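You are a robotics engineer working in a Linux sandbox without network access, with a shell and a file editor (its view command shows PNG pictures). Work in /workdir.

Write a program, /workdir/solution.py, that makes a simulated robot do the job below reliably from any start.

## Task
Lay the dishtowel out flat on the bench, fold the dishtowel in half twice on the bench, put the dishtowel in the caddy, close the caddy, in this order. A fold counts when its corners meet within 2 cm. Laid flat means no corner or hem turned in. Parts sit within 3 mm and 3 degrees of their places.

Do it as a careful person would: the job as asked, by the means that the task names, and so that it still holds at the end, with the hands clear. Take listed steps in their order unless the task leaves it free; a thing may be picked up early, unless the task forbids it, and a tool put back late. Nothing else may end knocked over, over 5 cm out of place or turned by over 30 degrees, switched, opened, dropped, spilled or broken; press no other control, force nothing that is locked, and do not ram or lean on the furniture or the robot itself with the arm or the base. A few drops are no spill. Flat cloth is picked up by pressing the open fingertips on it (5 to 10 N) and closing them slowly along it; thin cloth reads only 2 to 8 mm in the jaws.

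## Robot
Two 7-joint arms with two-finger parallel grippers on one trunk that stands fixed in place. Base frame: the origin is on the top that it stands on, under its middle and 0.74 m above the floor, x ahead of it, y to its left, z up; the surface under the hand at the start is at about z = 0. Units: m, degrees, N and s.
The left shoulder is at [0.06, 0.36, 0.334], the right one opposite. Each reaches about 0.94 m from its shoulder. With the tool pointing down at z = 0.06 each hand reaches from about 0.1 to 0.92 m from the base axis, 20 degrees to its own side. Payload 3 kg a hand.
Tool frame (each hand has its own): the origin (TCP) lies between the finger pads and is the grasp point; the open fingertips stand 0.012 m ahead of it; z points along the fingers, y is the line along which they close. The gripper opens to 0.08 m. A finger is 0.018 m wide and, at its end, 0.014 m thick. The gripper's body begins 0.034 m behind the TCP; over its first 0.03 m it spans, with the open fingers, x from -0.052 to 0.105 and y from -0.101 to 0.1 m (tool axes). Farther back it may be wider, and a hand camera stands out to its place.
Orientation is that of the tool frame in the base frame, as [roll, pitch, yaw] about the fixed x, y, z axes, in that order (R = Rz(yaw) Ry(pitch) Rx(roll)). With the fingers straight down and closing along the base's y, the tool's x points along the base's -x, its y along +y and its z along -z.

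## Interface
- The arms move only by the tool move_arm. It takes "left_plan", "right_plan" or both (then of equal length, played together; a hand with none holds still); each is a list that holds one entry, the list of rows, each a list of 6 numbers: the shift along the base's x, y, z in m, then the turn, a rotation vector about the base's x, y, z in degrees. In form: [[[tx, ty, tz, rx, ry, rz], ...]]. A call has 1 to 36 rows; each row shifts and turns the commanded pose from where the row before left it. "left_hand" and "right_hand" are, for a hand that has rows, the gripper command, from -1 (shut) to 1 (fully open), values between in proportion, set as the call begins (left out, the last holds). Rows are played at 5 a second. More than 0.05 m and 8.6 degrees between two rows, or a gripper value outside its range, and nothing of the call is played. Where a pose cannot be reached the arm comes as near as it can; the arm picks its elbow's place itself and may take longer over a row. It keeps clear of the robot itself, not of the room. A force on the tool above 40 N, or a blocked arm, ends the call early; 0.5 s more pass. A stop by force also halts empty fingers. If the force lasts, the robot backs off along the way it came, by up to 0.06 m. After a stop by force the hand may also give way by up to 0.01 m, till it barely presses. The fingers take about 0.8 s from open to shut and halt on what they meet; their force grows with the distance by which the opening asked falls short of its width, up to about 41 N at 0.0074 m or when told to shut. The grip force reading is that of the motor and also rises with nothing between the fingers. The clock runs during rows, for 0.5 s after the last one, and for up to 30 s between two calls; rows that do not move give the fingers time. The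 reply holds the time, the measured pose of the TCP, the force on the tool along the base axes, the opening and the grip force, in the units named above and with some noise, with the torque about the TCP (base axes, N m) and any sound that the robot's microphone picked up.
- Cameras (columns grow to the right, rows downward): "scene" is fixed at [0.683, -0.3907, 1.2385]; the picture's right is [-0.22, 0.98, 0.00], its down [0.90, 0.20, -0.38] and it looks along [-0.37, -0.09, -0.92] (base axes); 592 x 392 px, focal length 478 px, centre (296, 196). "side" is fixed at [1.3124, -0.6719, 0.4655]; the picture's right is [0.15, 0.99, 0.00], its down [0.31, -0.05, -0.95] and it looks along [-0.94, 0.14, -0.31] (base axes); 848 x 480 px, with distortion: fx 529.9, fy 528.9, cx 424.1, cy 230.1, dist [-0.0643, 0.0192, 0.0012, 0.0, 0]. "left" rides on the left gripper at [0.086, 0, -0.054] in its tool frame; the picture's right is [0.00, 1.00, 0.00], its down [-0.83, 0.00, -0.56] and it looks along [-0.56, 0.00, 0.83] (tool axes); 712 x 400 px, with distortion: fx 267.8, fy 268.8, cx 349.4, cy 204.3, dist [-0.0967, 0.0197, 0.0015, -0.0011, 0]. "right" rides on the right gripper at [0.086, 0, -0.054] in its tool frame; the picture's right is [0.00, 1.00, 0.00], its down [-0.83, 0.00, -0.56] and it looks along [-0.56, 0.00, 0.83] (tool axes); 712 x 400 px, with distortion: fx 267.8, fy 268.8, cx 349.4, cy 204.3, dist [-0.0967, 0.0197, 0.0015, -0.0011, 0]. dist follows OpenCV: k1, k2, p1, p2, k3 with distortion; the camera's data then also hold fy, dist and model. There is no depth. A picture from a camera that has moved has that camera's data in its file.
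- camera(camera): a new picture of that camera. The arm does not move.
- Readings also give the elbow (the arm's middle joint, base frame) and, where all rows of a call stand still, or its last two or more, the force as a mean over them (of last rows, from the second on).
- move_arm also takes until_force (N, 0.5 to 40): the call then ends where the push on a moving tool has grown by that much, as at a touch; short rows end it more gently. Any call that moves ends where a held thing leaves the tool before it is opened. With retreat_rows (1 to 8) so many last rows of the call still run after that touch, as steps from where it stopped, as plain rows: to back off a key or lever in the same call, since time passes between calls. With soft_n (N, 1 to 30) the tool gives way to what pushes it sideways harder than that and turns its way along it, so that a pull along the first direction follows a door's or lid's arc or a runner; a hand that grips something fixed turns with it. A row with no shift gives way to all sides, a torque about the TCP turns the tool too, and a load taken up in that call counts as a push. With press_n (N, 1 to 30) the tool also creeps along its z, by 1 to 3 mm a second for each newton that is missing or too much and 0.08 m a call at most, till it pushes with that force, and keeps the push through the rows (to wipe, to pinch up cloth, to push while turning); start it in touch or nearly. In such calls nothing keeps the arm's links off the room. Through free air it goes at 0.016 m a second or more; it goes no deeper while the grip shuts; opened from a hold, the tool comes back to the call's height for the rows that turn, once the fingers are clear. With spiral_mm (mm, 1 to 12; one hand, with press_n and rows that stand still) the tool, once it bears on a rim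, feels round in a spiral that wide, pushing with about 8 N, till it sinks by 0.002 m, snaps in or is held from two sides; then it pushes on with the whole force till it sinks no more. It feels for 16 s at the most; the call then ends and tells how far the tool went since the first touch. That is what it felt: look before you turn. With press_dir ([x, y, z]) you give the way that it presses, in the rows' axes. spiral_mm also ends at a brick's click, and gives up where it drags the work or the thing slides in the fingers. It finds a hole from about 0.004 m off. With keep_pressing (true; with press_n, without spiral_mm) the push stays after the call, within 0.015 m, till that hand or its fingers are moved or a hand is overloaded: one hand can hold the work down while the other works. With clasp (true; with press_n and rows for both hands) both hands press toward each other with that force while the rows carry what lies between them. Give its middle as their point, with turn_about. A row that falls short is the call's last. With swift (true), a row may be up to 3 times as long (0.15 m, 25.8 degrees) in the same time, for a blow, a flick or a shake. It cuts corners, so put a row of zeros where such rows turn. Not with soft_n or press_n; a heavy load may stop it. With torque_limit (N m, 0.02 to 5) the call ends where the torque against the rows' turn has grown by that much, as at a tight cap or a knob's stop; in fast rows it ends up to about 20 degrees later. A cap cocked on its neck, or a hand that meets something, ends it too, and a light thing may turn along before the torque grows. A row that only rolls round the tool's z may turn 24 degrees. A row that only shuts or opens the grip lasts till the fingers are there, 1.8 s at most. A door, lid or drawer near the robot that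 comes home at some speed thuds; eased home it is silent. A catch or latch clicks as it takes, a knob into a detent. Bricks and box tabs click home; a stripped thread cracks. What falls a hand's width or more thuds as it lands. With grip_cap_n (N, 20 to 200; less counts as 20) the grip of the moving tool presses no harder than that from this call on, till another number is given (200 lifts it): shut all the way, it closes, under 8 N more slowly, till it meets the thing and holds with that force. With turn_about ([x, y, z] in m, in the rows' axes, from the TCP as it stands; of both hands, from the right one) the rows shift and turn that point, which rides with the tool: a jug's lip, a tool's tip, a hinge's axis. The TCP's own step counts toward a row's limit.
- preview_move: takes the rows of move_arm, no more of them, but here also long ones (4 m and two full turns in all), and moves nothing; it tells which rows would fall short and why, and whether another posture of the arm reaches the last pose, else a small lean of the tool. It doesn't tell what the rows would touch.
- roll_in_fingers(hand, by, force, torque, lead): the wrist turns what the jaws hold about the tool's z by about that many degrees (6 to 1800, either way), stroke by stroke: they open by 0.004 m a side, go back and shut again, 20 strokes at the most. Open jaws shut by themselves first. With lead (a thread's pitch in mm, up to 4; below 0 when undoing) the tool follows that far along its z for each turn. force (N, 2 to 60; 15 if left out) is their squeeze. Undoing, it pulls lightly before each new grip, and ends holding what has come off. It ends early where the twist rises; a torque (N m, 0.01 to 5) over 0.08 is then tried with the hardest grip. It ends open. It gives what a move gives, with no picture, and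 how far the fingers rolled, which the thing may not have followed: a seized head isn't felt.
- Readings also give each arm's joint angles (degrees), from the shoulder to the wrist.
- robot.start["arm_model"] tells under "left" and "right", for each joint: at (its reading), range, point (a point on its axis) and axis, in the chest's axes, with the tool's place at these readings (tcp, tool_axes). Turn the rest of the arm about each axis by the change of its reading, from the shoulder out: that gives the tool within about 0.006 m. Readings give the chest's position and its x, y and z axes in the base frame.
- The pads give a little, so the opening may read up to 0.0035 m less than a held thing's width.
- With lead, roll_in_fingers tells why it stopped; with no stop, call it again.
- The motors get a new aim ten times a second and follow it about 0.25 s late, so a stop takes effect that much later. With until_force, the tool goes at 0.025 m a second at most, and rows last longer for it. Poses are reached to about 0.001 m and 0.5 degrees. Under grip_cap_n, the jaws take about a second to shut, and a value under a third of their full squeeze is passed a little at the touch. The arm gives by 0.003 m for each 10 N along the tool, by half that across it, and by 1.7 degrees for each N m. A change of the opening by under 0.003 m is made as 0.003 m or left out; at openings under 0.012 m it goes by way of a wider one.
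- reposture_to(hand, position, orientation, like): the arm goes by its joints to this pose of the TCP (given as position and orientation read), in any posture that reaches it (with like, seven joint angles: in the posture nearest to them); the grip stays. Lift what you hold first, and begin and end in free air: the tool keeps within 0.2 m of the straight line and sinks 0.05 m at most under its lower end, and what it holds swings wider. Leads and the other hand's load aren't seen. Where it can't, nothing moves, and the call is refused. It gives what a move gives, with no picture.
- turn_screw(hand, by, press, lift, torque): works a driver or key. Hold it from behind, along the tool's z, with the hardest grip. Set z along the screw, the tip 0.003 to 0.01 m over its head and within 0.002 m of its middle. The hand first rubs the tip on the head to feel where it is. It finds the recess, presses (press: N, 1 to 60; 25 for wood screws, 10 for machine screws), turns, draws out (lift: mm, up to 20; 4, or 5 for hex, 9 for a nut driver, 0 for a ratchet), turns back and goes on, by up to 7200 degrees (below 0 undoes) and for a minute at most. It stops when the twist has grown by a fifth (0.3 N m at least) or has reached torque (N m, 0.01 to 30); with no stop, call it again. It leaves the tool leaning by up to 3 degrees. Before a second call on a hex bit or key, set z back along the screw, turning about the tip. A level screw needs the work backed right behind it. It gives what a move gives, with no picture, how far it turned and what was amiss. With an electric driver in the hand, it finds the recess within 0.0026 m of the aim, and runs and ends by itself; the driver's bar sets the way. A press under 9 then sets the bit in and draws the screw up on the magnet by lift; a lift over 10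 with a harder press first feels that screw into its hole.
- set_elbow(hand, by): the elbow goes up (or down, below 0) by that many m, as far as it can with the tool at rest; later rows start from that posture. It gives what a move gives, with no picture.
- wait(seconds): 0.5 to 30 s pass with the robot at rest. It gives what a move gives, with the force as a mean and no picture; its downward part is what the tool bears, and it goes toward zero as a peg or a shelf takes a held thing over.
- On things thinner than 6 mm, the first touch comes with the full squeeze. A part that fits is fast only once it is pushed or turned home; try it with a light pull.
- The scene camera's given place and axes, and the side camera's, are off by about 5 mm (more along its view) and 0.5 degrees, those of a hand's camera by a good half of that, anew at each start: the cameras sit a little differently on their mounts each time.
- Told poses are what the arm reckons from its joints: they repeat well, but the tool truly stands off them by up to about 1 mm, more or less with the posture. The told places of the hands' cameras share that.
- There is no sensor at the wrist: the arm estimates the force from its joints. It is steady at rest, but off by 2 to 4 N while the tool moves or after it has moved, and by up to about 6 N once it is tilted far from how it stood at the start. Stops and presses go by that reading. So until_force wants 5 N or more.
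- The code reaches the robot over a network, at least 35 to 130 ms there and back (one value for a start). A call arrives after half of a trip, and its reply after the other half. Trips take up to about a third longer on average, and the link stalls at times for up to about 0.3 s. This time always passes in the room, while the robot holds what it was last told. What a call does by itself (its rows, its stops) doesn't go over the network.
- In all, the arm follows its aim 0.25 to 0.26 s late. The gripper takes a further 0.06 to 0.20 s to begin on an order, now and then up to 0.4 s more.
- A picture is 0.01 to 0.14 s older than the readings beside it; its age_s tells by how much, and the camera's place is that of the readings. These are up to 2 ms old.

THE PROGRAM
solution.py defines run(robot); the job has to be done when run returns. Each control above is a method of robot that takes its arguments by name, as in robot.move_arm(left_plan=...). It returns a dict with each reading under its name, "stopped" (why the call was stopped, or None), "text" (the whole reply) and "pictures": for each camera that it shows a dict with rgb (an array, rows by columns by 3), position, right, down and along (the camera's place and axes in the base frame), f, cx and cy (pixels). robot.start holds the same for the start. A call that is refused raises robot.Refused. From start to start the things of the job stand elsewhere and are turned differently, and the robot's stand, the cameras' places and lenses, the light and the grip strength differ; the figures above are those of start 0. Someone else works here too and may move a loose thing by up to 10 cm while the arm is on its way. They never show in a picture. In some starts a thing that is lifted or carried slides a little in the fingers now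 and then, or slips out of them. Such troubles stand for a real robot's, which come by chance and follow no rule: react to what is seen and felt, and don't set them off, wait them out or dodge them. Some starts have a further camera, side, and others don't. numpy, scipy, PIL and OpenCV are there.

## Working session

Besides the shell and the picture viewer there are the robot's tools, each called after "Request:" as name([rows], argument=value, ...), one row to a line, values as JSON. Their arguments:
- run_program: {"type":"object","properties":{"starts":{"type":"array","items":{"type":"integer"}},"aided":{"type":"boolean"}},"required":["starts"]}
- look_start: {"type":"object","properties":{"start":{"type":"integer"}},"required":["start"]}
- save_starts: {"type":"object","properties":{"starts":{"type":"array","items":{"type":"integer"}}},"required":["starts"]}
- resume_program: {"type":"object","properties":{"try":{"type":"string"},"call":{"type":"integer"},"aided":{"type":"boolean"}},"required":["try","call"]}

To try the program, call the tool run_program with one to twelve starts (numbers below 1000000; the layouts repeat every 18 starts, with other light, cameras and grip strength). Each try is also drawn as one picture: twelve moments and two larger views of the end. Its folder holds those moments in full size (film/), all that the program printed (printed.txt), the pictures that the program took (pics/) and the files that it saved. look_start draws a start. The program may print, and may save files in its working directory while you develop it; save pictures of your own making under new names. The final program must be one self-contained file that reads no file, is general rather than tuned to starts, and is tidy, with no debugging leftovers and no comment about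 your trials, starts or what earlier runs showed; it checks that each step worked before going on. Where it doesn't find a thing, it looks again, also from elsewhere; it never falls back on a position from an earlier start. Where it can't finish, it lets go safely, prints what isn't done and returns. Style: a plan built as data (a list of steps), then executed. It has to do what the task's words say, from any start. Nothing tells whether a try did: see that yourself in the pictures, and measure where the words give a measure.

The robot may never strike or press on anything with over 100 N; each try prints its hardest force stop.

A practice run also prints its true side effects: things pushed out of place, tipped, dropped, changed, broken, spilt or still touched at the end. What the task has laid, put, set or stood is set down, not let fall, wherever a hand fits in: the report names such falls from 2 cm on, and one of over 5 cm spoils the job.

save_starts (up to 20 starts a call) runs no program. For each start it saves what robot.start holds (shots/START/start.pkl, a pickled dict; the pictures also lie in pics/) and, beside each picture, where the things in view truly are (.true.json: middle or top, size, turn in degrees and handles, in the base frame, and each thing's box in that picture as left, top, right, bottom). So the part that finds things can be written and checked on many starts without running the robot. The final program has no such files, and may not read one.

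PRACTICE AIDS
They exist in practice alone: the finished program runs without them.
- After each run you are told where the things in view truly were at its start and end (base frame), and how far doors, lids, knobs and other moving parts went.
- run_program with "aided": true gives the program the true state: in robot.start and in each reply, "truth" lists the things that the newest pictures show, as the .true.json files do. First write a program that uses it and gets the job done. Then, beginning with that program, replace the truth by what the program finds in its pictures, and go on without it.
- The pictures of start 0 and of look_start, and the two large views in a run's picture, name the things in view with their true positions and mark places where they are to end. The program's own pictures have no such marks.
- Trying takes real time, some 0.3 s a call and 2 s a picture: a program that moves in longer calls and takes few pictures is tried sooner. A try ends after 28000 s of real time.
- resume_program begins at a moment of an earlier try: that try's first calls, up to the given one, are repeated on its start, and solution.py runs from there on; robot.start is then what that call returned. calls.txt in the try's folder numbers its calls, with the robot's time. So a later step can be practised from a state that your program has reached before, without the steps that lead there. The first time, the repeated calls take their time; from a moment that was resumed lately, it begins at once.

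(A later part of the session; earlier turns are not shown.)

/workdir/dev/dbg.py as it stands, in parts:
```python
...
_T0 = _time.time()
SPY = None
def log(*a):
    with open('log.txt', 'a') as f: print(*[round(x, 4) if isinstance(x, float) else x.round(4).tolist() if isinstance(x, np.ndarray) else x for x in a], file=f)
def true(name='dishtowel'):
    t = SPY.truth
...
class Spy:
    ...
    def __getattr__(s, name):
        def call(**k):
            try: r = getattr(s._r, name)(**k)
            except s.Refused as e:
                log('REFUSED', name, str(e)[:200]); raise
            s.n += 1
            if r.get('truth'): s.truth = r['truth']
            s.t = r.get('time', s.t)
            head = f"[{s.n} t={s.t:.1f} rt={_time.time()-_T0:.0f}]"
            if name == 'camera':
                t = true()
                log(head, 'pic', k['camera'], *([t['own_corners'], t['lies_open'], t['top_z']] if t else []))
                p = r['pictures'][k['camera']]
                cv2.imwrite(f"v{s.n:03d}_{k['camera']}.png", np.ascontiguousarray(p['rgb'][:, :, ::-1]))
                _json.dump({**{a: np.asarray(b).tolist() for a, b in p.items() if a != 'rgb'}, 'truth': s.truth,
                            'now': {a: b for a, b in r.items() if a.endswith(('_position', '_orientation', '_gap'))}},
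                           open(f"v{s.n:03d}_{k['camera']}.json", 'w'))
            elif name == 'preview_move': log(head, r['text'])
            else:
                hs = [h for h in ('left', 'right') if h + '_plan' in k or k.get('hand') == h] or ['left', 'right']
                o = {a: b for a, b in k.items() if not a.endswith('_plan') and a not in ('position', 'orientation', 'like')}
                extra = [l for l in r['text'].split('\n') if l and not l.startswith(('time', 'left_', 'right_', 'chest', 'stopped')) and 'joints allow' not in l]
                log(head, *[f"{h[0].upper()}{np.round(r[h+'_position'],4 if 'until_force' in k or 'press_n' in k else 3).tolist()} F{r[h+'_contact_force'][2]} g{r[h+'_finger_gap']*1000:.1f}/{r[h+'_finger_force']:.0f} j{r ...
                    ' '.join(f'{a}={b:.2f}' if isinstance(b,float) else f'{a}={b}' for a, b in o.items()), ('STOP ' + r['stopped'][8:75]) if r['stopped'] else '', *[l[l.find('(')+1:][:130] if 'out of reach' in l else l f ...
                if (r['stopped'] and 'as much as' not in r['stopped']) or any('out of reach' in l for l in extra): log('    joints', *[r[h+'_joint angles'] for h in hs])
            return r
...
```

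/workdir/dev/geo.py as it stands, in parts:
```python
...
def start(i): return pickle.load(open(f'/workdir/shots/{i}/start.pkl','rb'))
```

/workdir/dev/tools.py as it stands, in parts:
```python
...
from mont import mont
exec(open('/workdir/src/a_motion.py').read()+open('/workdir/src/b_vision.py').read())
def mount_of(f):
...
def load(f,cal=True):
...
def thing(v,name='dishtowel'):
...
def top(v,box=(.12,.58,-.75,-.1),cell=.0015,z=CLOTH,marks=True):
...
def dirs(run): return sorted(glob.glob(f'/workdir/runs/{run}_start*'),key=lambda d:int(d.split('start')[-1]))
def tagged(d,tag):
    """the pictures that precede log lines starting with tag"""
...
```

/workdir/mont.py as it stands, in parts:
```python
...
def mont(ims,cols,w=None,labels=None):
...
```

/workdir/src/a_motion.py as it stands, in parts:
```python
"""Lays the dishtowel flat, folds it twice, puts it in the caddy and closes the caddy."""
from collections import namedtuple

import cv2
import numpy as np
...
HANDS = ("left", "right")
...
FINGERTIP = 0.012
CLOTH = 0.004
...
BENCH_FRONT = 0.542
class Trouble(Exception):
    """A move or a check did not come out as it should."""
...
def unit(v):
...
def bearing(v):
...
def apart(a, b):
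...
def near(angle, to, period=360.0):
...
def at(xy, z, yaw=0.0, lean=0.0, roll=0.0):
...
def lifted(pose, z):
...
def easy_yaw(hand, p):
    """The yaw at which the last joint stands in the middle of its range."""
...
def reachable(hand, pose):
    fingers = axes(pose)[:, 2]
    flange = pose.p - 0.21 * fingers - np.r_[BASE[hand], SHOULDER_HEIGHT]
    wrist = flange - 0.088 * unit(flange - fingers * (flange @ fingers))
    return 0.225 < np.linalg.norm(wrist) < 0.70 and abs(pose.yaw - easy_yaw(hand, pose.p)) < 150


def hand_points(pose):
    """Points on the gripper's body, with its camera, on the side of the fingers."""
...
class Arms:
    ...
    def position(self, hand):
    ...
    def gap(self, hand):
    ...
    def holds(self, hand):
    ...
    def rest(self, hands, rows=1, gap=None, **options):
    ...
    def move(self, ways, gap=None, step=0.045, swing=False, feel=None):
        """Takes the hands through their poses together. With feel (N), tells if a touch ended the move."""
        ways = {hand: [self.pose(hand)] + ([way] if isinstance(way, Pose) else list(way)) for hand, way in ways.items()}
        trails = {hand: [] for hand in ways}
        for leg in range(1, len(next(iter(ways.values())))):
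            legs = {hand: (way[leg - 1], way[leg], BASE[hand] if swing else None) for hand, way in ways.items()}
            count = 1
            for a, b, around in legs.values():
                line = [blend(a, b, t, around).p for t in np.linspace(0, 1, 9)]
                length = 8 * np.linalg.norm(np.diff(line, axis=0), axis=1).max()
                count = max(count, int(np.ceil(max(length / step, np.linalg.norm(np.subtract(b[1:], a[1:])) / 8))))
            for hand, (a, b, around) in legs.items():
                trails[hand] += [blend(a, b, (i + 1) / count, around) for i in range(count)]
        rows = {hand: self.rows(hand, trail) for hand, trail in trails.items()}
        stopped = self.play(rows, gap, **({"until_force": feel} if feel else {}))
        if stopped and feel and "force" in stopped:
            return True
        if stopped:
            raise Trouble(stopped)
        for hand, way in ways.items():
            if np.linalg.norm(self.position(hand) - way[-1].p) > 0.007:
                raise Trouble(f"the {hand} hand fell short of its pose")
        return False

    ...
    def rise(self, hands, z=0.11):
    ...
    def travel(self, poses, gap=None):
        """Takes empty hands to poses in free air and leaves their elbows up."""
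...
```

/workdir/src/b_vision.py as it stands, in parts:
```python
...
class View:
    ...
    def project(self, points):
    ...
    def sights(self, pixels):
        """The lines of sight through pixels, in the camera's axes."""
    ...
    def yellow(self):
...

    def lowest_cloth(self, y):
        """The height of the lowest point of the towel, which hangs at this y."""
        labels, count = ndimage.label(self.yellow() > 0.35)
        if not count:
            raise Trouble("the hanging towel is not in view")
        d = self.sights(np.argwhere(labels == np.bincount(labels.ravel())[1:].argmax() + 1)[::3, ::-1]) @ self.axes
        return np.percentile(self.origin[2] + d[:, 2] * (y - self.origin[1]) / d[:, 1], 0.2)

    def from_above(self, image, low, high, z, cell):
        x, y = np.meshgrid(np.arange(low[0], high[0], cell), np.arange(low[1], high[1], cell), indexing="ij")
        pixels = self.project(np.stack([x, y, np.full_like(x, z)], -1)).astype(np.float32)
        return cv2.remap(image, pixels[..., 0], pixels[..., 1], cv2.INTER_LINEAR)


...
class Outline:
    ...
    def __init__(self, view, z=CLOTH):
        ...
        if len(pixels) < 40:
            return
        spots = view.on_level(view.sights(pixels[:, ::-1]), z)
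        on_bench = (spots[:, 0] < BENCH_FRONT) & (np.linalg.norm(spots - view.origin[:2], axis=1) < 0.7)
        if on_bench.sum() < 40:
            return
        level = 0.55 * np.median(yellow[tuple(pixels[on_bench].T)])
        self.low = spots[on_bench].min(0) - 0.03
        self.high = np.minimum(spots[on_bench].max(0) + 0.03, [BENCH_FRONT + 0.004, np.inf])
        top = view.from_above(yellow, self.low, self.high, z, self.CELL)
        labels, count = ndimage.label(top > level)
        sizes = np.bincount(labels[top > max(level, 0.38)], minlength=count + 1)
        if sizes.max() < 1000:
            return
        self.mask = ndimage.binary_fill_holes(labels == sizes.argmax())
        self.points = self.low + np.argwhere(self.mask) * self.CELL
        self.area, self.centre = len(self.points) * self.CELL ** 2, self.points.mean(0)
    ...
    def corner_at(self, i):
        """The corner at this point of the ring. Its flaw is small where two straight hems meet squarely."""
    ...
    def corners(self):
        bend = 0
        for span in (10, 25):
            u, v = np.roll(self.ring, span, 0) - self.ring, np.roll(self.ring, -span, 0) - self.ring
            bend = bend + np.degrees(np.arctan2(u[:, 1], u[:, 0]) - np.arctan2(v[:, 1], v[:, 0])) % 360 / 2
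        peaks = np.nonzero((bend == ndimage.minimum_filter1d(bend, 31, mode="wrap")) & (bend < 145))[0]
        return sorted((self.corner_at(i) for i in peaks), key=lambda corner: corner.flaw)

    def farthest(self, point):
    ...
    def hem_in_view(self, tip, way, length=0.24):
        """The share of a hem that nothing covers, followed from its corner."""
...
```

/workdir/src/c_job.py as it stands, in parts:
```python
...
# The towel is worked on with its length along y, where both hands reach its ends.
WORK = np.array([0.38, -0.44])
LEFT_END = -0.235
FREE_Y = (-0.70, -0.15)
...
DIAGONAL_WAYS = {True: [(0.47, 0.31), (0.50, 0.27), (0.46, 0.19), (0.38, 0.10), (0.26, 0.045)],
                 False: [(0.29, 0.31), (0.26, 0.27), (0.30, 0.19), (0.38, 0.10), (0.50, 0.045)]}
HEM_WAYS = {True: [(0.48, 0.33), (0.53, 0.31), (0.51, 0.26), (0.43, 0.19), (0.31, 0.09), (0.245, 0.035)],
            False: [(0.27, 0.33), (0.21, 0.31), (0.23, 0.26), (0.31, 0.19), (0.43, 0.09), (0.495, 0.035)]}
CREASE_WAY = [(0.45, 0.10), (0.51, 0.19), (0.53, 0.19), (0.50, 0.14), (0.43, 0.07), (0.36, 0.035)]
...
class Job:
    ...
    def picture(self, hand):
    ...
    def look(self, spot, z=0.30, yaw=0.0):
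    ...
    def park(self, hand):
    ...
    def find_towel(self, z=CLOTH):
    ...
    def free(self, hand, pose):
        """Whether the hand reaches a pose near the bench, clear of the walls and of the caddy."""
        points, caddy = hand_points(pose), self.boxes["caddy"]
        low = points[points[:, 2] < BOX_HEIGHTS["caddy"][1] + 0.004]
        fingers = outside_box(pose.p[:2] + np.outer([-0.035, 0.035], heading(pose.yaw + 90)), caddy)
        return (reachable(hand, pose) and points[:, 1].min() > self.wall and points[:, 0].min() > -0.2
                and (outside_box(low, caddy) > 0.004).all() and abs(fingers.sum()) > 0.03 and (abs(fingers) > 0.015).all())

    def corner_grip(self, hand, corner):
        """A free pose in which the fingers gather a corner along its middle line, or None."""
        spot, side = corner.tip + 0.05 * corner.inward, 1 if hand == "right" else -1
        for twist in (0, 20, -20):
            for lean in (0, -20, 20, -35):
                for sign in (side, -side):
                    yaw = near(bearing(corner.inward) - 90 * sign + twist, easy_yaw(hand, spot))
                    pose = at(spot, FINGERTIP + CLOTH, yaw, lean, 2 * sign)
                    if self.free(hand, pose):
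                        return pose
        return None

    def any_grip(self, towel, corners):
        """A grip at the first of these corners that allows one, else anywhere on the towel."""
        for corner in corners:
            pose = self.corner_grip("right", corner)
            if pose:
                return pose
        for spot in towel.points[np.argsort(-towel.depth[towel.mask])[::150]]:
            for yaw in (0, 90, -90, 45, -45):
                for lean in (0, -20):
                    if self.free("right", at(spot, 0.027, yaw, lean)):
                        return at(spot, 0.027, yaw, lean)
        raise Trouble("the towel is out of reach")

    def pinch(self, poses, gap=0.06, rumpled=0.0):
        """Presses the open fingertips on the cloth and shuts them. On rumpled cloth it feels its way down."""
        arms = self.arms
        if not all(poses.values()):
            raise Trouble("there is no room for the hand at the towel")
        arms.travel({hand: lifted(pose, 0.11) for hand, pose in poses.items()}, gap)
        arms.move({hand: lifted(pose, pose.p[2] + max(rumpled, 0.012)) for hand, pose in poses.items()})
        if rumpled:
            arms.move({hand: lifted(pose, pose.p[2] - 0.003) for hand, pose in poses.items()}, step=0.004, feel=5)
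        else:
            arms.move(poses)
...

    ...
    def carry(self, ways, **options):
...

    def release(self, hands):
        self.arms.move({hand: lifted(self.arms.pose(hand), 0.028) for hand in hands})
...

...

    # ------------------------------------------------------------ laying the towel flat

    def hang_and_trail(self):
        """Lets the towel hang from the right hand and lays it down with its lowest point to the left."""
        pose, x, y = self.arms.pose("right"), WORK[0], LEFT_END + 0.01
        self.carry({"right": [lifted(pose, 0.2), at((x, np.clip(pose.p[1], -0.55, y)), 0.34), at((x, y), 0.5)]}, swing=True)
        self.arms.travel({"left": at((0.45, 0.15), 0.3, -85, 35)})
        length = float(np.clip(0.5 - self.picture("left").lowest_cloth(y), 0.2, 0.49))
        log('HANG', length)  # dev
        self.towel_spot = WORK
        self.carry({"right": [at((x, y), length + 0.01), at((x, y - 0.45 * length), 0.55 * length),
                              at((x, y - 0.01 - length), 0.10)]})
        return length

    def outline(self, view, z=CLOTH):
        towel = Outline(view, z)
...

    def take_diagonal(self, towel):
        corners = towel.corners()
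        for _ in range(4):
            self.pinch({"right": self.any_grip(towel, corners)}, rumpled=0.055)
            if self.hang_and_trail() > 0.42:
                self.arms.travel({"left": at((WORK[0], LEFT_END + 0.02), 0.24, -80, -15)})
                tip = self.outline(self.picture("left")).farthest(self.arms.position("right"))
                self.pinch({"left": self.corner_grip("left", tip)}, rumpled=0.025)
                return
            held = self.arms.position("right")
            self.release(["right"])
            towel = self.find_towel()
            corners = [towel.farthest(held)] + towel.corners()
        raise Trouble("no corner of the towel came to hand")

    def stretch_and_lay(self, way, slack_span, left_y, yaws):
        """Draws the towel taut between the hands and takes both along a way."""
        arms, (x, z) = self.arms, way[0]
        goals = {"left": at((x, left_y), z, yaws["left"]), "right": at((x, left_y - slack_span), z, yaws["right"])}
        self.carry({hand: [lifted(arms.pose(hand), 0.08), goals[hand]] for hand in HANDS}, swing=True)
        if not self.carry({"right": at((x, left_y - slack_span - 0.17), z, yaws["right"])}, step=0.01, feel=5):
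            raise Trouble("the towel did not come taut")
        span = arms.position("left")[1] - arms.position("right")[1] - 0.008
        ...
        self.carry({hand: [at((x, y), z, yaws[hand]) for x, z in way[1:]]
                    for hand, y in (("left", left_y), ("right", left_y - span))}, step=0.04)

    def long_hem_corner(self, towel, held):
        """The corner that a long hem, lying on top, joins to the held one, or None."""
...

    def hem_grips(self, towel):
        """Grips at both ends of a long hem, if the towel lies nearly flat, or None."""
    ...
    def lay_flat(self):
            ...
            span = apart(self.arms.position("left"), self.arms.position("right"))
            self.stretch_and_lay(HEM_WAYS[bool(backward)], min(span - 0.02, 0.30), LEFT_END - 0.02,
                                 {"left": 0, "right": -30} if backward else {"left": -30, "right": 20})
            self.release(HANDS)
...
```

```bash
cd /workdir && python3 - <<'E'
exec(open('dev/tools.py').read())
for d in dirs('034'):
  for f in tagged(d,'HANG')[:7]:
    v=load(f);t=thing(v);c=min(t['own_corners'],key=lambda c:c[2])
    def zs(px):
        d=v.sights(px)@v.axes; return v.origin+d*((-.225-v.origin[1])/d[:,1])[:,None]
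    y=v.yellow();o=[]
    for th in (.1,.15,.2,.25):
        m=ndimage.binary_propagation(y>.45,mask=y>th)
        p=zs(np.argwhere(m)[:,::-1]);p=p[np.abs(p[:,0]-.38)<.12]
        o.append(np.sort(p[:,2])[3])
    zt=zs(v.project(np.array([c])))[0,2]
    print(v.name,c,'proj %.3f'%zt,np.round((np.array(o)-zt)*1000), 'bench',np.median(y[150:180,150:220]).round(2),'floor',np.median(y[20:80,520:620]).round(2))
E
```

```text
034_101/v047_left [0.388, -0.22, 0.143] proj 0.141 [ 7. 10. 12. 16.] bench 0.02 floor 0.16
034_101/v062_left [0.385, -0.252, 0.113] proj 0.123 [ 7.  9. 14. 16.] bench 0.02 floor 0.16
034_101/v077_left [0.426, -0.24, 0.214] proj 0.216 [2. 4. 4. 5.] bench 0.02 floor 0.16
034_101/v093_left [0.315, -0.263, 0.044] proj 0.063 [5. 7. 9. 9.] bench 0.02 floor 0.16
034_101/v175_left [0.384, -0.204, 0.042] proj 0.030 [2. 5. 5. 7.] bench 0.02 floor 0.16
034_101/v219_left [0.37, -0.277, 0.081] proj 0.102 [ 6.  8.  8. 10.] bench 0.01 floor 0.16
034_101/v236_left [0.336, -0.167, 0.047] proj 0.013 [ 3.  5.  8. 12.] bench 0.02 floor 0.16
034_102/v039_left [0.463, -0.247, 0.079] proj 0.089 [ 8. 10. 10. 15.] bench -0.09 floor 0.11
034_102/v054_left [0.315, -0.197, 0.09] proj 0.077 [14. 18. 20. 22.] bench -0.1 floor 0.11
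034_102/v069_left [0.368, -0.205, 0.042] proj 0.031 [3. 5. 7. 8.] bench -0.1 floor 0.11
034_102/v149_left [0.371, -0.256, 0.038] proj 0.054 [26. 32. 36. 71.] bench -0.1 floor 0.11
034_102/v164_left [0.381, -0.134, 0.155] proj 0.122 [-3. -1. -1.  1.] bench -0.1 floor 0.11
034_102/v179_left [0.335, -0.274, 0.063] proj 0.085 [4. 4. 6. 6.] bench -0.1 floor 0.11
034_102/v194_left [0.424, -0.26, 0.069] proj 0.085 [3. 3. 5. 5.] bench -0.1 floor 0.11
034_108/v039_left [0.405, -0.237, 0.058] proj 0.064 [ 4.  6.  8. 10.] bench 0.01 floor 0.2
034_108/v054_left [0.363, -0.215, 0.118] proj 0.114 [-0. -0. -0.  2.] bench 0.01 floor 0.2
034_108/v069_left [0.367, -0.259, 0.068] proj 0.083 [2. 4. 5. 5.] bench 0.01 floor 0.2
034_108/v085_left [0.359, -0.194, 0.062] proj 0.046 [-0.  4.  4.  6.] bench 0.01 floor 0.2
034_108/v100_left [0.355, -0.212, 0.034] proj 0.027 [-16.  -2.   0.   1.] bench 0.02 floor 0.2
034_108/v143_left [0.369, -0.221, 0.054] proj 0.052 [-2.  0.  0.  1.] bench 0.01 floor 0.2
034_109/v042_left [0.38, -0.198, 0.039] proj 0.024 [-4. -2.  1.  1.] bench -0.01 floor 0.17
034_109/v086_left [0.445, -0.253, 0.028] proj 0.043 [1. 3. 5. 6.] bench -0.01 floor 0.17
034_109/v143_left [0.45, -0.162, 0.224] proj 0.213 [-1. -1.  1.  1.] bench -0.02 floor 0.17
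```

```bash
cd /workdir && python3 - <<'E'
def sub(f,a,b):
    s=open(f).read()
    assert s.count(a)==1,(s.count(a),a)
    open(f,'w').write(s.replace(a,b))
def between(f,a,b,new):
    s=open(f).read(); i=s.index(a); j=s.index(b,i)
    open(f,'w').write(s[:i]+new+s[j:])
open('dev/ed.py','w').write('''A,B,C='src/a_motion.py','src/b_vision.py','src/c_job.py'
def sub(f,a,b):
    s=open(f).read()
    assert s.count(a)==1,(s.count(a),a)
    open(f,'w').write(s.replace(a,b))
def between(f,a,b,new):
    s=open(f).read(); i=s.index(a); j=s.index(b,i)
    open(f,'w').write(s[:i]+new+s[j:])
''')
A,B,C='src/a_motion.py','src/b_vision.py','src/c_job.py'
sub(A,"0.225 < np.linalg.norm(wrist)","0.235 < np.linalg.norm(wrist)")
sub(A,"way[-1].p) > 0.007:\n                raise","way[-1].p) > 0.014:\n                raise")
between(B,"    def lowest_cloth","    def from_above",'''    def lowest_cloth(self, xy):
        """The height of the lowest point of the towel, which hangs over xy."""
        yellow = self.yellow()
        pixels = np.argwhere(ndimage.binary_propagation(yellow > 0.45, mask=yellow > 0.22))[:, ::-1]
        if len(pixels) > 200:
            d = self.sights(pixels) @ self.axes
            points = self.origin + d * (xy[1] - self.origin[1]) / d[:, 1:2]
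            heights = np.sort(points[np.abs(points[:, 0] - xy[0]) < 0.12, 2])
            if len(heights) > 200:
                return heights[3]
        raise Trouble("the hanging towel is not in view")

''')
sub(B,"[BENCH_FRONT + 0.004, np.inf]","[BENCH_FRONT + 0.05, np.inf]")
sub(B,"        return sorted((self.corner_at(i) for i in peaks), key=lambda corner: corner.flaw)",
"        corners = (self.corner_at(i) for i in peaks if self.ring[i, 0] < BENCH_FRONT)\n        return sorted(corners, key=lambda corner: corner.flaw)")
sub(C,'''            False: [(0.27, 0.33), (0.21, 0.31), (0.23, 0.26), (0.31, 0.19), (0.43, 0.09), (0.495, 0.035)]}''',
'''            False: [(0.32, 0.33), (0.275, 0.30), (0.30, 0.25), (0.37, 0.18), (0.47, 0.08), (0.53, 0.035)]}''')
sub(C,"(0.29, 0.31), (0.26, 0.27), (0.30, 0.19)","(0.32, 0.31), (0.27, 0.27), (0.31, 0.19)")
sub(C,"WORK = np.array([0.38, -0.44])","WORK = np.array([0.38, -0.44])\nHANG = at((0.41, -0.225), 0.55)")
sub(C,"        return (reachable(hand, pose) and points[:, 1].min() > self.wall and points[:, 0].min() > -0.2\n",
"        return (reachable(hand, pose) and reachable(hand, lifted(pose, 0.11))\n                and points[:, 1].min() > self.wall and points[:, 0].min() > -0.2\n")
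between(C,"    def corner_grip","    def any_grip",'''    def corner_grip(self, hand, corner, either_way=False):
        """A free pose in which the fingers gather a corner along its middle line, or None."""
        spot, side = corner.tip + 0.05 * corner.inward, 1 if hand == "right" else -1
        for twist in (0, 18, -18, 35, -35):
            for lean in (0, -20, 20, -35):
                for sign in (side, -side)[:1 + either_way]:
                    yaw = near(bearing(corner.inward) - 90 * sign + twist, easy_yaw(hand, spot))
                    pose = at(spot, FINGERTIP + CLOTH, yaw, lean, 2 * sign)
                    if self.free(hand, pose):
                        return pose
        return None

''')
sub(C,'''            pose = self.corner_grip("right", corner)
''','''            pose = self.corner_grip("right", corner, either_way=True)
''')
sub(C,'''        arms.travel({hand: lifted(pose, 0.11) for hand, pose in poses.items()}, gap)
''','''        log('PINCH', {h: np.r_[q.p, q[1:]].round(3).tolist() for h, q in poses.items()})  # dev
        arms.travel({hand: lifted(pose, 0.11) for hand, pose in poses.items()}, gap)
''')
between(C,"    def release","    # ------------------------------------------------------------ laying",'''    def release(self, hands, z=0.028):
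        self.arms.move({hand: lifted(self.arms.pose(hand), z) for hand in hands})
        self.arms.rest(hands, gap=0.06)
        self.arms.rise(hands)

    def let_go(self):
        """Sets down whatever the hands hold, well on the bench, and lifts them."""
        arms = self.arms
        poses = {hand: arms.pose(hand) for hand in HANDS if arms.holds(hand)}
        high = {hand: pose for hand, pose in poses.items() if pose.p[2] > 0.12}
        with suppress(Trouble):
            if high:
                arms.move({hand: at((HANG.p[0], np.clip(pose.p[1], -0.62, -0.25)), 0.12, pose.yaw)
                           for hand, pose in high.items()}, swing=True)
            if poses:
                arms.move({hand: lifted(arms.pose(hand), 0.028) for hand in poses}, step=0.005, feel=5)
        for hand in HANDS:
            with suppress(Trouble):
                if arms.gap(hand) < 0.03:
                    arms.rest([hand], gap=0.04)
                arms.rise([hand])

''')
between(C,"    def hang_and_trail","    def outline",'''    def hang_and_trail(self):
        """Lets the towel hang from the right hand and lays it down with its lowest point to the left."""
        pose, (x, y, z) = self.arms.pose("right"), HANG.p
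        self.carry({"right": [lifted(pose, 0.2), at((x, np.clip(pose.p[1], -0.55, y)), 0.34), HANG]}, swing=True)
        self.arms.travel({"left": at((x, 0.15), 0.19, -90, 48)}, gap=0.08)
        length = float(np.clip(z + 0.01 - self.picture("left").lowest_cloth(HANG.p), 0.2, 0.49))
        log('HANG', length, z - min(c[2] for c in true()['own_corners']) if true() else 0)  # dev
        self.towel_spot = WORK
        self.carry({"right": [at((x, y + 0.02), length + 0.025), at((x, y - 0.45 * length), 0.58 * length),
                              at((x, y - 0.02 - length), 0.10)]})
        return length

''')
between(C,"    def take_diagonal","    def stretch_and_lay",'''    def take_diagonal(self, towel):
        """Gets opposite corners into the hands: the lowest point of a hanging towel is a corner."""
        corners = towel.corners()
        for _ in range(4):
            self.pinch({"right": self.any_grip(towel, corners)}, rumpled=0.055)
            for _ in range(2):
                if self.hang_and_trail() < 0.42:
                    break
                self.arms.travel({"left": at((HANG.p[0], LEFT_END + 0.01), 0.24, -80, -10)})
                tip = self.outline(self.picture("left")).farthest(self.arms.position("right"))
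                log('TIP', tip.tip, tip.flaw, bearing(tip.inward), apart(tip.tip, self.arms.position('right')))  # dev
                if tip.flaw < 6:
                    self.pinch({"left": self.corner_grip("left", tip)}, rumpled=0.025)
                    return
                self.park("left")
            held = self.arms.position("right")
            self.release(["right"], 0.04)
            towel = self.find_towel()
            corners = [towel.farthest(held)] + towel.corners()
        raise Trouble("no corner of the towel came to hand")

''')
sub(C,'''                    for hand, y in (("left", left_y), ("right", left_y - span))}, step=0.04)
''','''                    for hand, y in (("left", left_y), ("right", left_y - span))}, step=0.04)
        return span
''')
between(C,"    def long_hem_corner","    def hem_grips",'''    def long_hem_corner(self, towel, held, span):
        """The corner that a long hem, lying on top, joins to the held one, or None."""
        for corner in towel.corners():
            hem = max(corner.sides, key=lambda side: side @ (held - corner.tip))
            if corner.flaw < 6: log('  cand', corner.tip, 'flaw %.1f dist %.2f off %.3f seen %.2f aim %.2f' % (corner.flaw, apart(corner.tip, held) / span, corner.tip[0] - held[0], towel.hem_in_view(corner.tip, hem), hem @ unit(held - corner.tip)))  # dev
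            if (corner.flaw < 4 and 0.66 < apart(corner.tip, held) / span < 1.05 and abs(corner.tip[0] - held[0]) > 0.1
                    and hem @ unit(held - corner.tip) > 0.93 and towel.hem_in_view(corner.tip, hem) > 0.7
                    and self.corner_grip("right", corner)):
                return corner
        return None

    def take_long_hem(self, towel):
        """Gets both ends of a long hem into the hands. Returns whether to lay it towards the robot."""
        arms = self.arms
        self.take_diagonal(towel)
        for backward in (True, False, True):
            slack = min(apart(arms.position("left"), arms.position("right")) - 0.04, 0.36)
            span = self.stretch_and_lay(DIAGONAL_WAYS[backward], slack, LEFT_END + 0.01, {"left": 0, "right": 0})
            self.release(["right"])
            towel, held = self.outline(self.look(WORK + [0.01, -0.04])), arms.position("left")[:2]
            corner = self.long_hem_corner(towel, held, span)
            self.pinch({"right": self.corner_grip("right", corner or towel.farthest(held))}, rumpled=0.025)
            if corner:
                return not backward
        raise Trouble("no long hem came to hand")

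''')
sub(C,"min(span - 0.02, 0.30), LEFT_END - 0.02,\n                                 {\"left\": 0, \"right\": -30} if backward else {\"left\": -30, \"right\": 20})",
"min(span - 0.02, 0.27), LEFT_END - 0.02,\n                                 {\"left\": 10, \"right\": -30} if backward else {\"left\": -10, \"right\": 20})")
sub(A,"from collections import namedtuple\n","from collections import namedtuple\nfrom contextlib import suppress\n")
sub('dev/dbg.py',"            s.n += 1\n","            s.n += 1\n            if s.t - s.start['time'] > LIMIT: raise Enough\n")
sub('dev/dbg.py',"SPY = None\n","SPY = None\nLIMIT = 480\nclass Enough(Exception): pass\n")
open(C,'a').write("        except Enough: return  # dev\n")
E
./build && python3 - <<'E'
exec(open('/workdir/dev/tools.py').read())
print(reachable('left',at((.41,.15),.19,-90,48)),hand_points(at((.41,.15),.19,-90,48))[:,2].min(), reachable('right',at((.41,-.225),.55)),reachable('left',at((.41,-.225),.24,-80,-10)),reachable('left',at((.53,-.255),.035,-10)),reachable('left',at((.53,-.255),.31,10)))
E
```

```text
 1016  5713 50545 solution.py
True 0.12728878568630086 True True True False
```

Request:
run_program(starts=[100,101,102,103,104,105,106,107,108,109,110,111], aided=true)

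```text
start 100: the program ran to its end; ended at 238 s after 124 calls; force stops 0; side effects: none; picture: runs/035_start100/film.png
truly, at the start (base frame, m): dishtowel middle [0.062, -0.774, 0.018], its own corners [[0.093, -0.858, 0.003], [0.164, -0.691, 0.003], [-0.031, -0.69, 0.003], [-0.02, -0.918, 0.003]], 32% lying open; bench top [0.152, -0.235, 0.0], turned 90.0 degrees; towel box top [0.342, 0.06, 0.004], turned 90.0 degrees; caddy lid middle [0.404, -0.651, 0.018], turned -5.0 degrees; caddy middle [0.342, 0.06, 0.028], turned 90.0 degrees
truly, at the end (base frame, m): dishtowel middle [0.335, -0.412, 0.003], its own corners [[0.478, -0.21, 0.016], [0.477, -0.622, 0.003], [0.241, -0.59, 0.003], [0.198, -0.204, 0.003]], 98% lying open; bench top [0.152, -0.235, 0.0], turned 90.0 degrees; towel box top [0.342, 0.06, 0.004], turned 90.0 degrees; caddy lid middle [0.402, -0.81, 0.018], turned 90.0 degrees; display plinth middle [0.157, -0.395, -0.311], turned 90.0 degrees
Stopped: the right hand fell short of its pose. Not done: lay the towel flat, fold the towel once, fold the towel again, put the towel in the caddy, put the caddy back in its place, close the caddy, take the hands away.

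start 101: the program ran to its end; ended at 481 s after 219 calls; force stops 0; side effects: hand towel is still touched; picture: runs/035_start101/film.png
truly, at the start (base frame, m): dishtowel middle [0.089, -0.807, 0.018], its own corners [[0.115, -0.878, 0.003], [0.187, -0.72, 0.003], [-0.006, -0.729, 0.003], [0.018, -0.957, 0.003]], 32% lying open; bench top [0.152, -0.335, 0.0], turned 90.0 degrees; towel box top [0.342, -0.04, 0.004], turned 90.0 degrees; caddy lid middle [0.381, -0.84, 0.018], turned 18.0 degrees; caddy middle [0.342, -0.04, 0.028], turned 90.0 degrees
truly, at the end (base frame, m): dishtowel middle [0.415, -0.439, 0.008], its own corners [[0.503, -0.636, 0.007], [0.468, -0.221, 0.004], [0.473, -0.238, 0.008], [0.461, -0.656, 0.007]], 51% lying open; bench top [0.152, -0.335, 0.0], turned 90.0 degrees; caddy lid middle [0.4, -0.81, 0.018], turned 90.0 degrees; caddy middle [0.342, -0.04, 0.028], turned 90.0 degrees; display plinth middle [0.157, -0.495, -0.311], turned 90.0 degrees

start 102: the program ran to its end; ended at 486 s after 230 calls; force stops 0; side effects: hand towel is still touched; picture: runs/035_start102/film.png
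truly, at the start (base frame, m): dishtowel middle [0.055, -0.812, 0.019], its own corners [[0.084, -0.898, 0.003], [0.165, -0.741, 0.003], [-0.03, -0.714, 0.003], [-0.026, -0.953, 0.003]], 32% lying open; bench top [0.152, -0.335, 0.0], turned 90.0 degrees; towel box top [0.342, -0.04, 0.004], turned 90.0 degrees; caddy lid middle [0.388, -0.76, 0.018], turned 90.0 degrees; caddy middle [0.342, -0.04, 0.028], turned 90.0 degrees
truly, at the end (base frame, m): dishtowel middle [0.494, -0.427, 0.22], its own corners [[0.495, -0.632, 0.093], [0.515, -0.223, 0.088], [0.459, -0.251, 0.297], [0.462, -0.611, 0.301]], 24% lying open; bench top [0.152, -0.335, 0.0], turned 90.0 degrees; towel box top [0.342, -0.04, 0.004], turned 90.0 degrees; caddy lid middle [0.399, -0.81, 0.018], turned 90.0 degrees; caddy middle [0.342, -0.04, 0.028], turned 90.0 degrees

start 103: the program ran to its end; ended at 482 s after 242 calls; force stops 0; side effects: hand towel is still touched; picture: runs/035_start103/film.png
truly, at the start (base frame, m): dishtowel middle [0.094, -0.846, 0.019], its own corners [[0.108, -0.934, 0.003], [0.207, -0.785, 0.003], [0.013, -0.745, 0.003], [-0.001, -0.966, 0.004]], 30% lying open; bench top [0.152, -0.335, 0.0], turned 90.0 degrees; towel box top [0.342, -0.04, 0.004], turned 90.0 degrees; caddy lid middle [0.352, -0.787, 0.018], turned -7.0 degrees; caddy middle [0.342, -0.04, 0.028], turned 90.0 degrees
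truly, at the end (base frame, m): dishtowel middle [0.288, -0.403, 0.009], its own corners [[0.397, -0.322, 0.003], [0.196, -0.64, 0.006], [0.462, -0.507, 0.003], [0.263, -0.203, 0.008]], 59% lying open; bench top [0.152, -0.335, 0.0], turned 90.0 degrees; towel box top [0.342, -0.04, 0.004], turned 90.0 degrees; caddy lid middle [0.401, -0.811, 0.018], turned 90.0 degrees; caddy middle [0.342, -0.04, 0.028], turned 90.0 degrees; scrub pot middle [0.007, -0.288, -0.315], turned 90.0 degrees

start 104: the program ran to its end; ended at 392 s after 193 calls; force stops 0; side effects: none; picture: runs/035_start104/film.png
truly, at the start (base frame, m): dishtowel middle [0.07, -0.833, 0.018], its own corners [[0.109, -0.907, 0.003], [0.154, -0.734, 0.003], [-0.037, -0.771, 0.003], [0.025, -0.987, 0.003]], 31% lying open; bench top [0.152, -0.335, 0.0], turned 90.0 degrees; towel box top [0.342, -0.04, 0.004], turned 90.0 degrees; caddy lid middle [0.362, -0.816, 0.018], turned 173.0 degrees; caddy middle [0.342, -0.04, 0.028], turned 90.0 degrees
truly, at the end (base frame, m): dishtowel middle [0.258, -0.397, 0.013], its own corners [[0.237, -0.615, 0.003], [0.325, -0.254, 0.003], [0.228, -0.174, 0.003], [0.212, -0.562, 0.047]], 33% lying open; bench top [0.152, -0.335, 0.0], turned 90.0 degrees; towel box top [0.342, -0.04, 0.004], turned 90.0 degrees; caddy lid middle [0.4, -0.81, 0.018], turned -90.0 degrees; display plinth middle [0.157, -0.495, -0.311], turned 90.0 degrees
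Stopped: the right hand fell short of its pose. Not done: lay the towel flat, fold the towel once, fold the towel again, put the towel in the caddy, put the caddy back in its place, close the caddy, take the hands away.

start 105: the program ran to its end; ended at 481 s after 228 calls; force stops 0; side effects: hand towel is still touched; picture: runs/035_start105/film.png
truly, at the start (base frame, m): dishtowel middle [0.103, -0.791, 0.019], its own corners [[0.12, -0.873, 0.003], [0.219, -0.728, 0.003], [0.024, -0.692, 0.003], [-0.003, -0.909, 0.003]], 31% lying open; bench top [0.152, -0.235, 0.0], turned 90.0 degrees; towel box top [0.342, 0.06, 0.004], turned 90.0 degrees; caddy lid middle [0.347, -0.703, 0.018], turned 177.0 degrees; caddy middle [0.342, 0.06, 0.028], turned 90.0 degrees
truly, at the end (base frame, m): dishtowel middle [0.408, -0.53, 0.022], its own corners [[0.527, -0.538, 0.004], [0.5, -0.334, 0.014], [0.372, -0.455, 0.003], [0.408, -0.729, 0.069]], 47% lying open; bench top [0.152, -0.235, 0.0], turned 90.0 degrees; towel box top [0.342, 0.06, 0.004], turned 90.0 degrees; caddy lid middle [0.401, -0.809, 0.018], turned -90.0 degrees; caddy middle [0.342, 0.06, 0.028], turned 90.0 degrees

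start 106: the program ran to its end; ended at 482 s after 220 calls; force stops 0; side effects: hand towel is still touched; picture: runs/035_start106/film.png
truly, at the start (base frame, m): dishtowel middle [0.065, -0.84, 0.019], its own corners [[0.098, -0.911, 0.003], [0.153, -0.746, 0.003], [-0.04, -0.764, 0.003], [-0.017, -0.975, 0.004]], 31% lying open; bench top [0.152, -0.335, 0.0], turned 90.0 degrees; towel box top [0.342, -0.04, 0.004], turned 90.0 degrees; caddy lid middle [0.361, -0.727, 0.018], turned 7.0 degrees; caddy middle [0.342, -0.04, 0.028], turned 90.0 degrees
truly, at the end (base frame, m): dishtowel middle [0.278, -0.415, 0.009], its own corners [[0.258, -0.197, 0.025], [0.388, -0.508, 0.009], [0.25, -0.668, 0.005], [0.444, -0.333, 0.014]], 56% lying open; bench top [0.152, -0.335, 0.0], turned 90.0 degrees; towel box top [0.342, -0.04, 0.004], turned 90.0 degrees; caddy lid middle [0.401, -0.811, 0.018], turned 90.0 degrees; caddy middle [0.342, -0.04, 0.028], turned 90.0 degrees

start 107: the program ran to its end; ended at 485 s after 227 calls; force stops 0; side effects: hand towel is still touched; picture: runs/035_start107/film.png
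truly, at the start (base frame, m): dishtowel middle [0.091, -0.832, 0.018], its own corners [[0.109, -0.912, 0.003], [0.201, -0.764, 0.003], [0.008, -0.744, 0.003], [0.009, -0.956, 0.003]], 30% lying open; bench top [0.152, -0.335, 0.0], turned 90.0 degrees; towel box top [0.342, -0.04, 0.004], turned 90.0 degrees; caddy lid middle [0.393, -0.824, 0.018], turned -106.0 degrees; caddy middle [0.342, -0.04, 0.028], turned 90.0 degrees
truly, at the end (base frame, m): dishtowel middle [0.385, -0.517, 0.012], its own corners [[0.327, -0.313, 0.007], [0.41, -0.595, 0.03], [0.512, -0.662, 0.003], [0.395, -0.31, 0.003]], 44% lying open; bench top [0.152, -0.335, 0.0], turned 90.0 degrees; towel box top [0.342, -0.04, 0.004], turned 90.0 degrees; caddy lid middle [0.401, -0.81, 0.018], turned -90.0 degrees; caddy middle [0.342, -0.04, 0.028], turned 90.0 degrees

start 108: the program ran to its end; ended at 482 s after 237 calls; force stops 0; side effects: hand towel is still touched; picture: runs/035_start108/film.png
truly, at the start (base frame, m): dishtowel middle [0.088, -0.811, 0.018], its own corners [[0.085, -0.896, 0.003], [0.211, -0.769, 0.003], [0.028, -0.698, 0.003], [-0.042, -0.906, 0.004]], 32% lying open; bench top [0.152, -0.335, 0.0], turned 90.0 degrees; towel box top [0.342, -0.04, 0.004], turned 90.0 degrees; caddy lid middle [0.385, -0.894, 0.018], turned 159.0 degrees; caddy middle [0.342, -0.04, 0.028], turned 90.0 degrees
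truly, at the end (base frame, m): dishtowel middle [0.409, -0.522, 0.024], its own corners [[0.31, -0.397, 0.003], [0.404, -0.712, 0.059], [0.439, -0.555, 0.003], [0.484, -0.302, 0.025]], 48% lying open; bench top [0.152, -0.335, 0.0], turned 90.0 degrees; towel box top [0.342, -0.039, 0.004], turned 90.0 degrees; caddy lid middle [0.385, -0.894, 0.018], turned 159.0 degrees; caddy middle [0.342, -0.039, 0.028], turned 90.0 degrees

start 109: the program ran to its end; ended at 483 s after 223 calls; force stops 0; side effects: none; picture: runs/035_start109/film.png
truly, at the start (base frame, m): dishtowel middle [0.083, -0.719, 0.018], its own corners [[0.127, -0.78, 0.003], [0.159, -0.612, 0.003], [-0.033, -0.658, 0.003], [0.028, -0.878, 0.003]], 34% lying open; bench top [0.152, -0.235, 0.0], turned 90.0 degrees; towel box top [0.342, 0.06, 0.004], turned 90.0 degrees; caddy lid middle [0.391, -0.618, 0.018], turned 14.0 degrees; caddy middle [0.342, 0.06, 0.028], turned 90.0 degrees
truly, at the end (base frame, m): dishtowel middle [0.438, -0.414, 0.002], its own corners [[0.292, -0.212, 0.003], [0.297, -0.623, 0.014], [0.512, -0.607, 0.003], [0.576, -0.212, -0.023]], 92% lying open; bench top [0.152, -0.235, 0.0], turned 90.0 degrees; towel box top [0.342, 0.06, 0.004], turned 90.0 degrees; caddy lid middle [0.4, -0.81, 0.018], turned 90.0 degrees

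start 110: the program ran to its end; ended at 257 s after 139 calls; force stops 0; side effects: none; picture: runs/035_start110/film.png
truly, at the start (base frame, m): dishtowel middle [0.108, -0.677, 0.018], its own corners [[0.122, -0.755, 0.003], [0.22, -0.614, 0.003], [0.026, -0.585, 0.003], [0.001, -0.792, 0.003]], 31% lying open; bench top [0.152, -0.235, 0.0], turned 90.0 degrees; towel box top [0.342, 0.06, 0.004], turned 90.0 degrees; caddy lid middle [0.364, -0.649, 0.018], turned 167.0 degrees; caddy middle [0.342, 0.06, 0.028], turned 90.0 degrees
truly, at the end (base frame, m): dishtowel middle [0.34, -0.408, 0.003], its own corners [[0.49, -0.607, 0.003], [0.478, -0.196, 0.003], [0.19, -0.21, 0.008], [0.2, -0.616, 0.012]], 99% lying open; bench top [0.152, -0.235, 0.0], turned 90.0 degrees; towel box top [0.342, 0.06, 0.004], turned 90.0 degrees; caddy lid middle [0.401, -0.81, 0.018], turned -90.0 degrees; caddy middle [0.342, 0.06, 0.028], turned 90.0 degrees; display plinth middle [0.157, -0.395, -0.311], turned 90.0 degrees
Stopped: the left hand fell short of its pose. Not done: lay the towel flat, fold the towel once, fold the towel again, put the towel in the caddy, put the caddy back in its place, close the caddy, take the hands away.

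start 111: the program ran to its end; ended at 226 s after 117 calls; force stops 0; side effects: none; picture: runs/035_start111/film.png
truly, at the start (base frame, m): dishtowel middle [0.064, -0.778, 0.018], its own corners [[0.075, -0.857, 0.003], [0.177, -0.714, 0.003], [-0.012, -0.671, 0.003], [-0.061, -0.88, 0.004]], 32% lying open; bench top [0.152, -0.335, 0.0], turned 90.0 degrees; towel box top [0.342, -0.04, 0.004], turned 90.0 degrees; caddy lid middle [0.391, -0.8, 0.018], turned 3.0 degrees; caddy middle [0.342, -0.04, 0.028], turned 90.0 degrees
truly, at the end (base frame, m): dishtowel middle [0.335, -0.405, 0.003], its own corners [[0.486, -0.605, 0.003], [0.471, -0.192, 0.003], [0.186, -0.206, 0.004], [0.197, -0.611, 0.009]], 99% lying open; bench top [0.152, -0.335, 0.0], turned 90.0 degrees; towel box top [0.342, -0.04, 0.004], turned 90.0 degrees; caddy lid middle [0.402, -0.81, 0.018], turned 90.0 degrees; display plinth middle [0.157, -0.495, -0.311], turned 90.0 degrees
Stopped: the right hand fell short of its pose. Not done: lay the towel flat, fold the towel once, fold the towel again, put the towel in the caddy, put the caddy back in its place, close the caddy, take the hands away.
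```

```bash
cd /workdir && cat > sm <<'E'
#!/usr/bin/env python3
import sys,glob,re
for d in sorted(glob.glob(f'/workdir/runs/{sys.argv[1]}_start*'),key=lambda d:int(d.split('start')[-1])):
    o=[];t='0';why=''
    for l in open(d+'/log.txt'):
        w=l.split()
        if not w: continue
        m=re.match(r'\[(\d+) t=([\d.]+)',l)
        if m:
            n,t=m[1],m[2]; k=re.search(r'row \d+[^:]*: ([^;]*)',l); why=k[1][:26] if k and 'changed' not in k[1] else ''
            if 'passed its limit' in l: o.append('FORCE')
        elif w[0]=='HANG': o.append('H%d/%d'%(float(w[1])*100,float(w[2])*100))
        elif w[0]=='TIP': o.append('T%.0f'%float(w[3]))
        elif w[0]=='SPAN': o.append('S%d'%(float(w[1])*100))
        elif w[0]=='LAY': o.append(w[1][:4].upper()+('*' if w[2]=='again' else ''))
        elif w[0]=='TOWEL': o.append('(%d%%)'%(float(w[1])*100))
        elif w[0]=='TROUBLE': o.append(f'!{n}:'+' '.join(w[2:]).replace('the ','').replace(' of its pose','').replace(' hand','')[:32]+(f'<{why}>' if why else '')+'!')
        elif w[0]=='STEP' and w[1] not in('find','make','lay'): o.append(f'|{n}:'+w[1]+' '+w[-1]+'|')
        elif w[0] in('SPREAD','LID','NOTE'): o.append(l.strip())
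    print(d.split('start')[-1],f't={t}',' '.join(o))
E
chmod +x sm; ./sm 035
```

```text
100 t=238.1 (32%) H45/44 T8 H45/44 T10 (44%) H46/46 T2 S41 S43 BACK S31 !115:left fell short<the arm would meet the rob>! !119:right fell short<joint 4 at its end (1 is a>! !121:right fell short<joint 4 at its end (1 is a>! !123:right fell short<joint 4 at its end (1 is a>!
101 t=480.5 (32%) H46/45 T3 !54:stopped in row 3 (left): held th<the held thing left the to>! (48%) H49/48 T5 S44 FORW S30 (90%) BACK* S33 (100%) FORW* S32 (92%) H45/45 T2 S42 FORW S32 !186:towel does not lie flat! (93%) BACK* S33 (99%) |210:fold once| (99%)
102 t=481.5 (32%) H41/41 (51%) H44/44 T4 S39 S40 BACK S32 (89%) H46/46 T2 S43 S40 BACK S32 (100%) FORW* S33 (92%) H47/46 T3 S44 FORW S32 !215:towel does not lie flat! (96%) BACK*
103 t=480.4 (31%) H37/36 (43%) H46/46 T4 S37 FORW S35 (51%) H40/39 (45%) H41/40 (52%) !132:stopped in row 11 (right): held <the held thing left the to>! (43%) H48/49 T2 S46 FORW S31 (92%) BACK* S34 (100%) FORW* S33 (93%) H47/46 T3 S42
104 t=392.1 (32%) H42/42 T3 S39 FORW S34 (53%) H42/41 T19 H41/41 (42%) H45/44 T17 H45/44 T15 (34%) H43/41 T3 S34 S35 S33 !182:right fell short<joint 4 at its end (1 is a>! !188:right fell short<joint 4 at its end (1 is a>! !190:right fell short<joint 4 at its end (1 is a>! !192:right fell short<joint 4 at its end (1 is a>!
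105 t=481.2 (31%) H44/43 T2 !50:left holds nothing! (33%) H49/48 T5 S43 FORW !89:left fell short<the arm would meet the oth>! (55%) H45/46 T2 S40 FORW S31 (93%) BACK* S33 (101%) FORW* S30 (91%) H47/46 T12 H47/46 T9 (57%) H47/46 T15 H47/46
106 t=480.9 !20:fingers missed their hold! (32%) H47/46 T17 H47/45 T10 (52%) H45/45 T3 S36 FORW S31 (48%) H49/47 T2 S43 FORW S35 (53%) H47/47 T3 !174:left holds nothing! (49%) H47/47 T8 H46/46 T5 S41
107 t=484.0 !20:fingers missed their hold! (30%) H33/33 (32%) H36/35 (29%) H43/43 T4 S37 S33 BACK S17 !124:left fell short<the arm would meet the rob>! (72%) H46/47 T7 H45/47 T6 (51%) H45/46 T24 H46/45 T16 (47%) H45/45 T11 H45/44 !206:reposture_to was refused: it fou<the arm would meet the oth>! (36%) H40/40
108 t=481.7 (32%) H44/44 T2 S37 FORW S26 (91%) H47/46 T5 S38 FORW S29 (78%) BACK* S33 (100%) H48/47 T3 S42 FORW !169:left fell short<the arm would meet the oth>! (40%) H46/46 T1 S39 FORW S33 (66%) H44/44
109 t=480.6 (34%) H47/45 T3 S42 FORW S31 (92%) BACK* S33 (101%) FORW* S32 (92%) H47/46 T7 H47/45 T7 (54%) H46/45 T1 S43 FORW S32 !178:towel does not lie flat! (96%) BACK* S32 (101%) FORW* S33
110 t=257.1 !39:lid is not to be found! (30%) !66:right holds nothing! (33%) !75:right holds nothing! (33%) H49/49 T2 S44 FORW S30 (74%) BACK* S32 !137:left fell short<joint 4 at its end (1 is a>!
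111 t=225.7 !27:fingers missed their hold! (33%) H49/48 T3 S45 FORW S30 (82%) BACK* S32 !110:left fell short<joint 4 at its end (1 is a>! !114:right fell short<joint 4 at its end (1 is a>! !116:right fell short<joint 4 at its end (1 is a>!
```

```bash
cd /workdir && python3 - <<'E'
exec(open('dev/tools.py').read())
fs=[]
for d in dirs('035'):
    last=None;after=False
    for l in open(d+'/log.txt'):
        m=re.match(r'\[(\d+) .*\] pic (\w+)',l)
        if m: last=f'{d}/v{int(m[1]):03d}_{m[2]}.png'
        if l.startswith('LAY'): after=l.split()[1][:4]
        if l.startswith('TOWEL') and after: fs.append((last,after)); after=False
V=[load(f) for f,a in fs]
cv2.imwrite('m1.png',mont([top(v,box=(.14,.60,-.72,-.12),cell=.0022) for v in V],7,None,[v.name[4:12]+' '+a for v,(f,a) in zip(V,fs)]))
E
```

```text
(no output)
```

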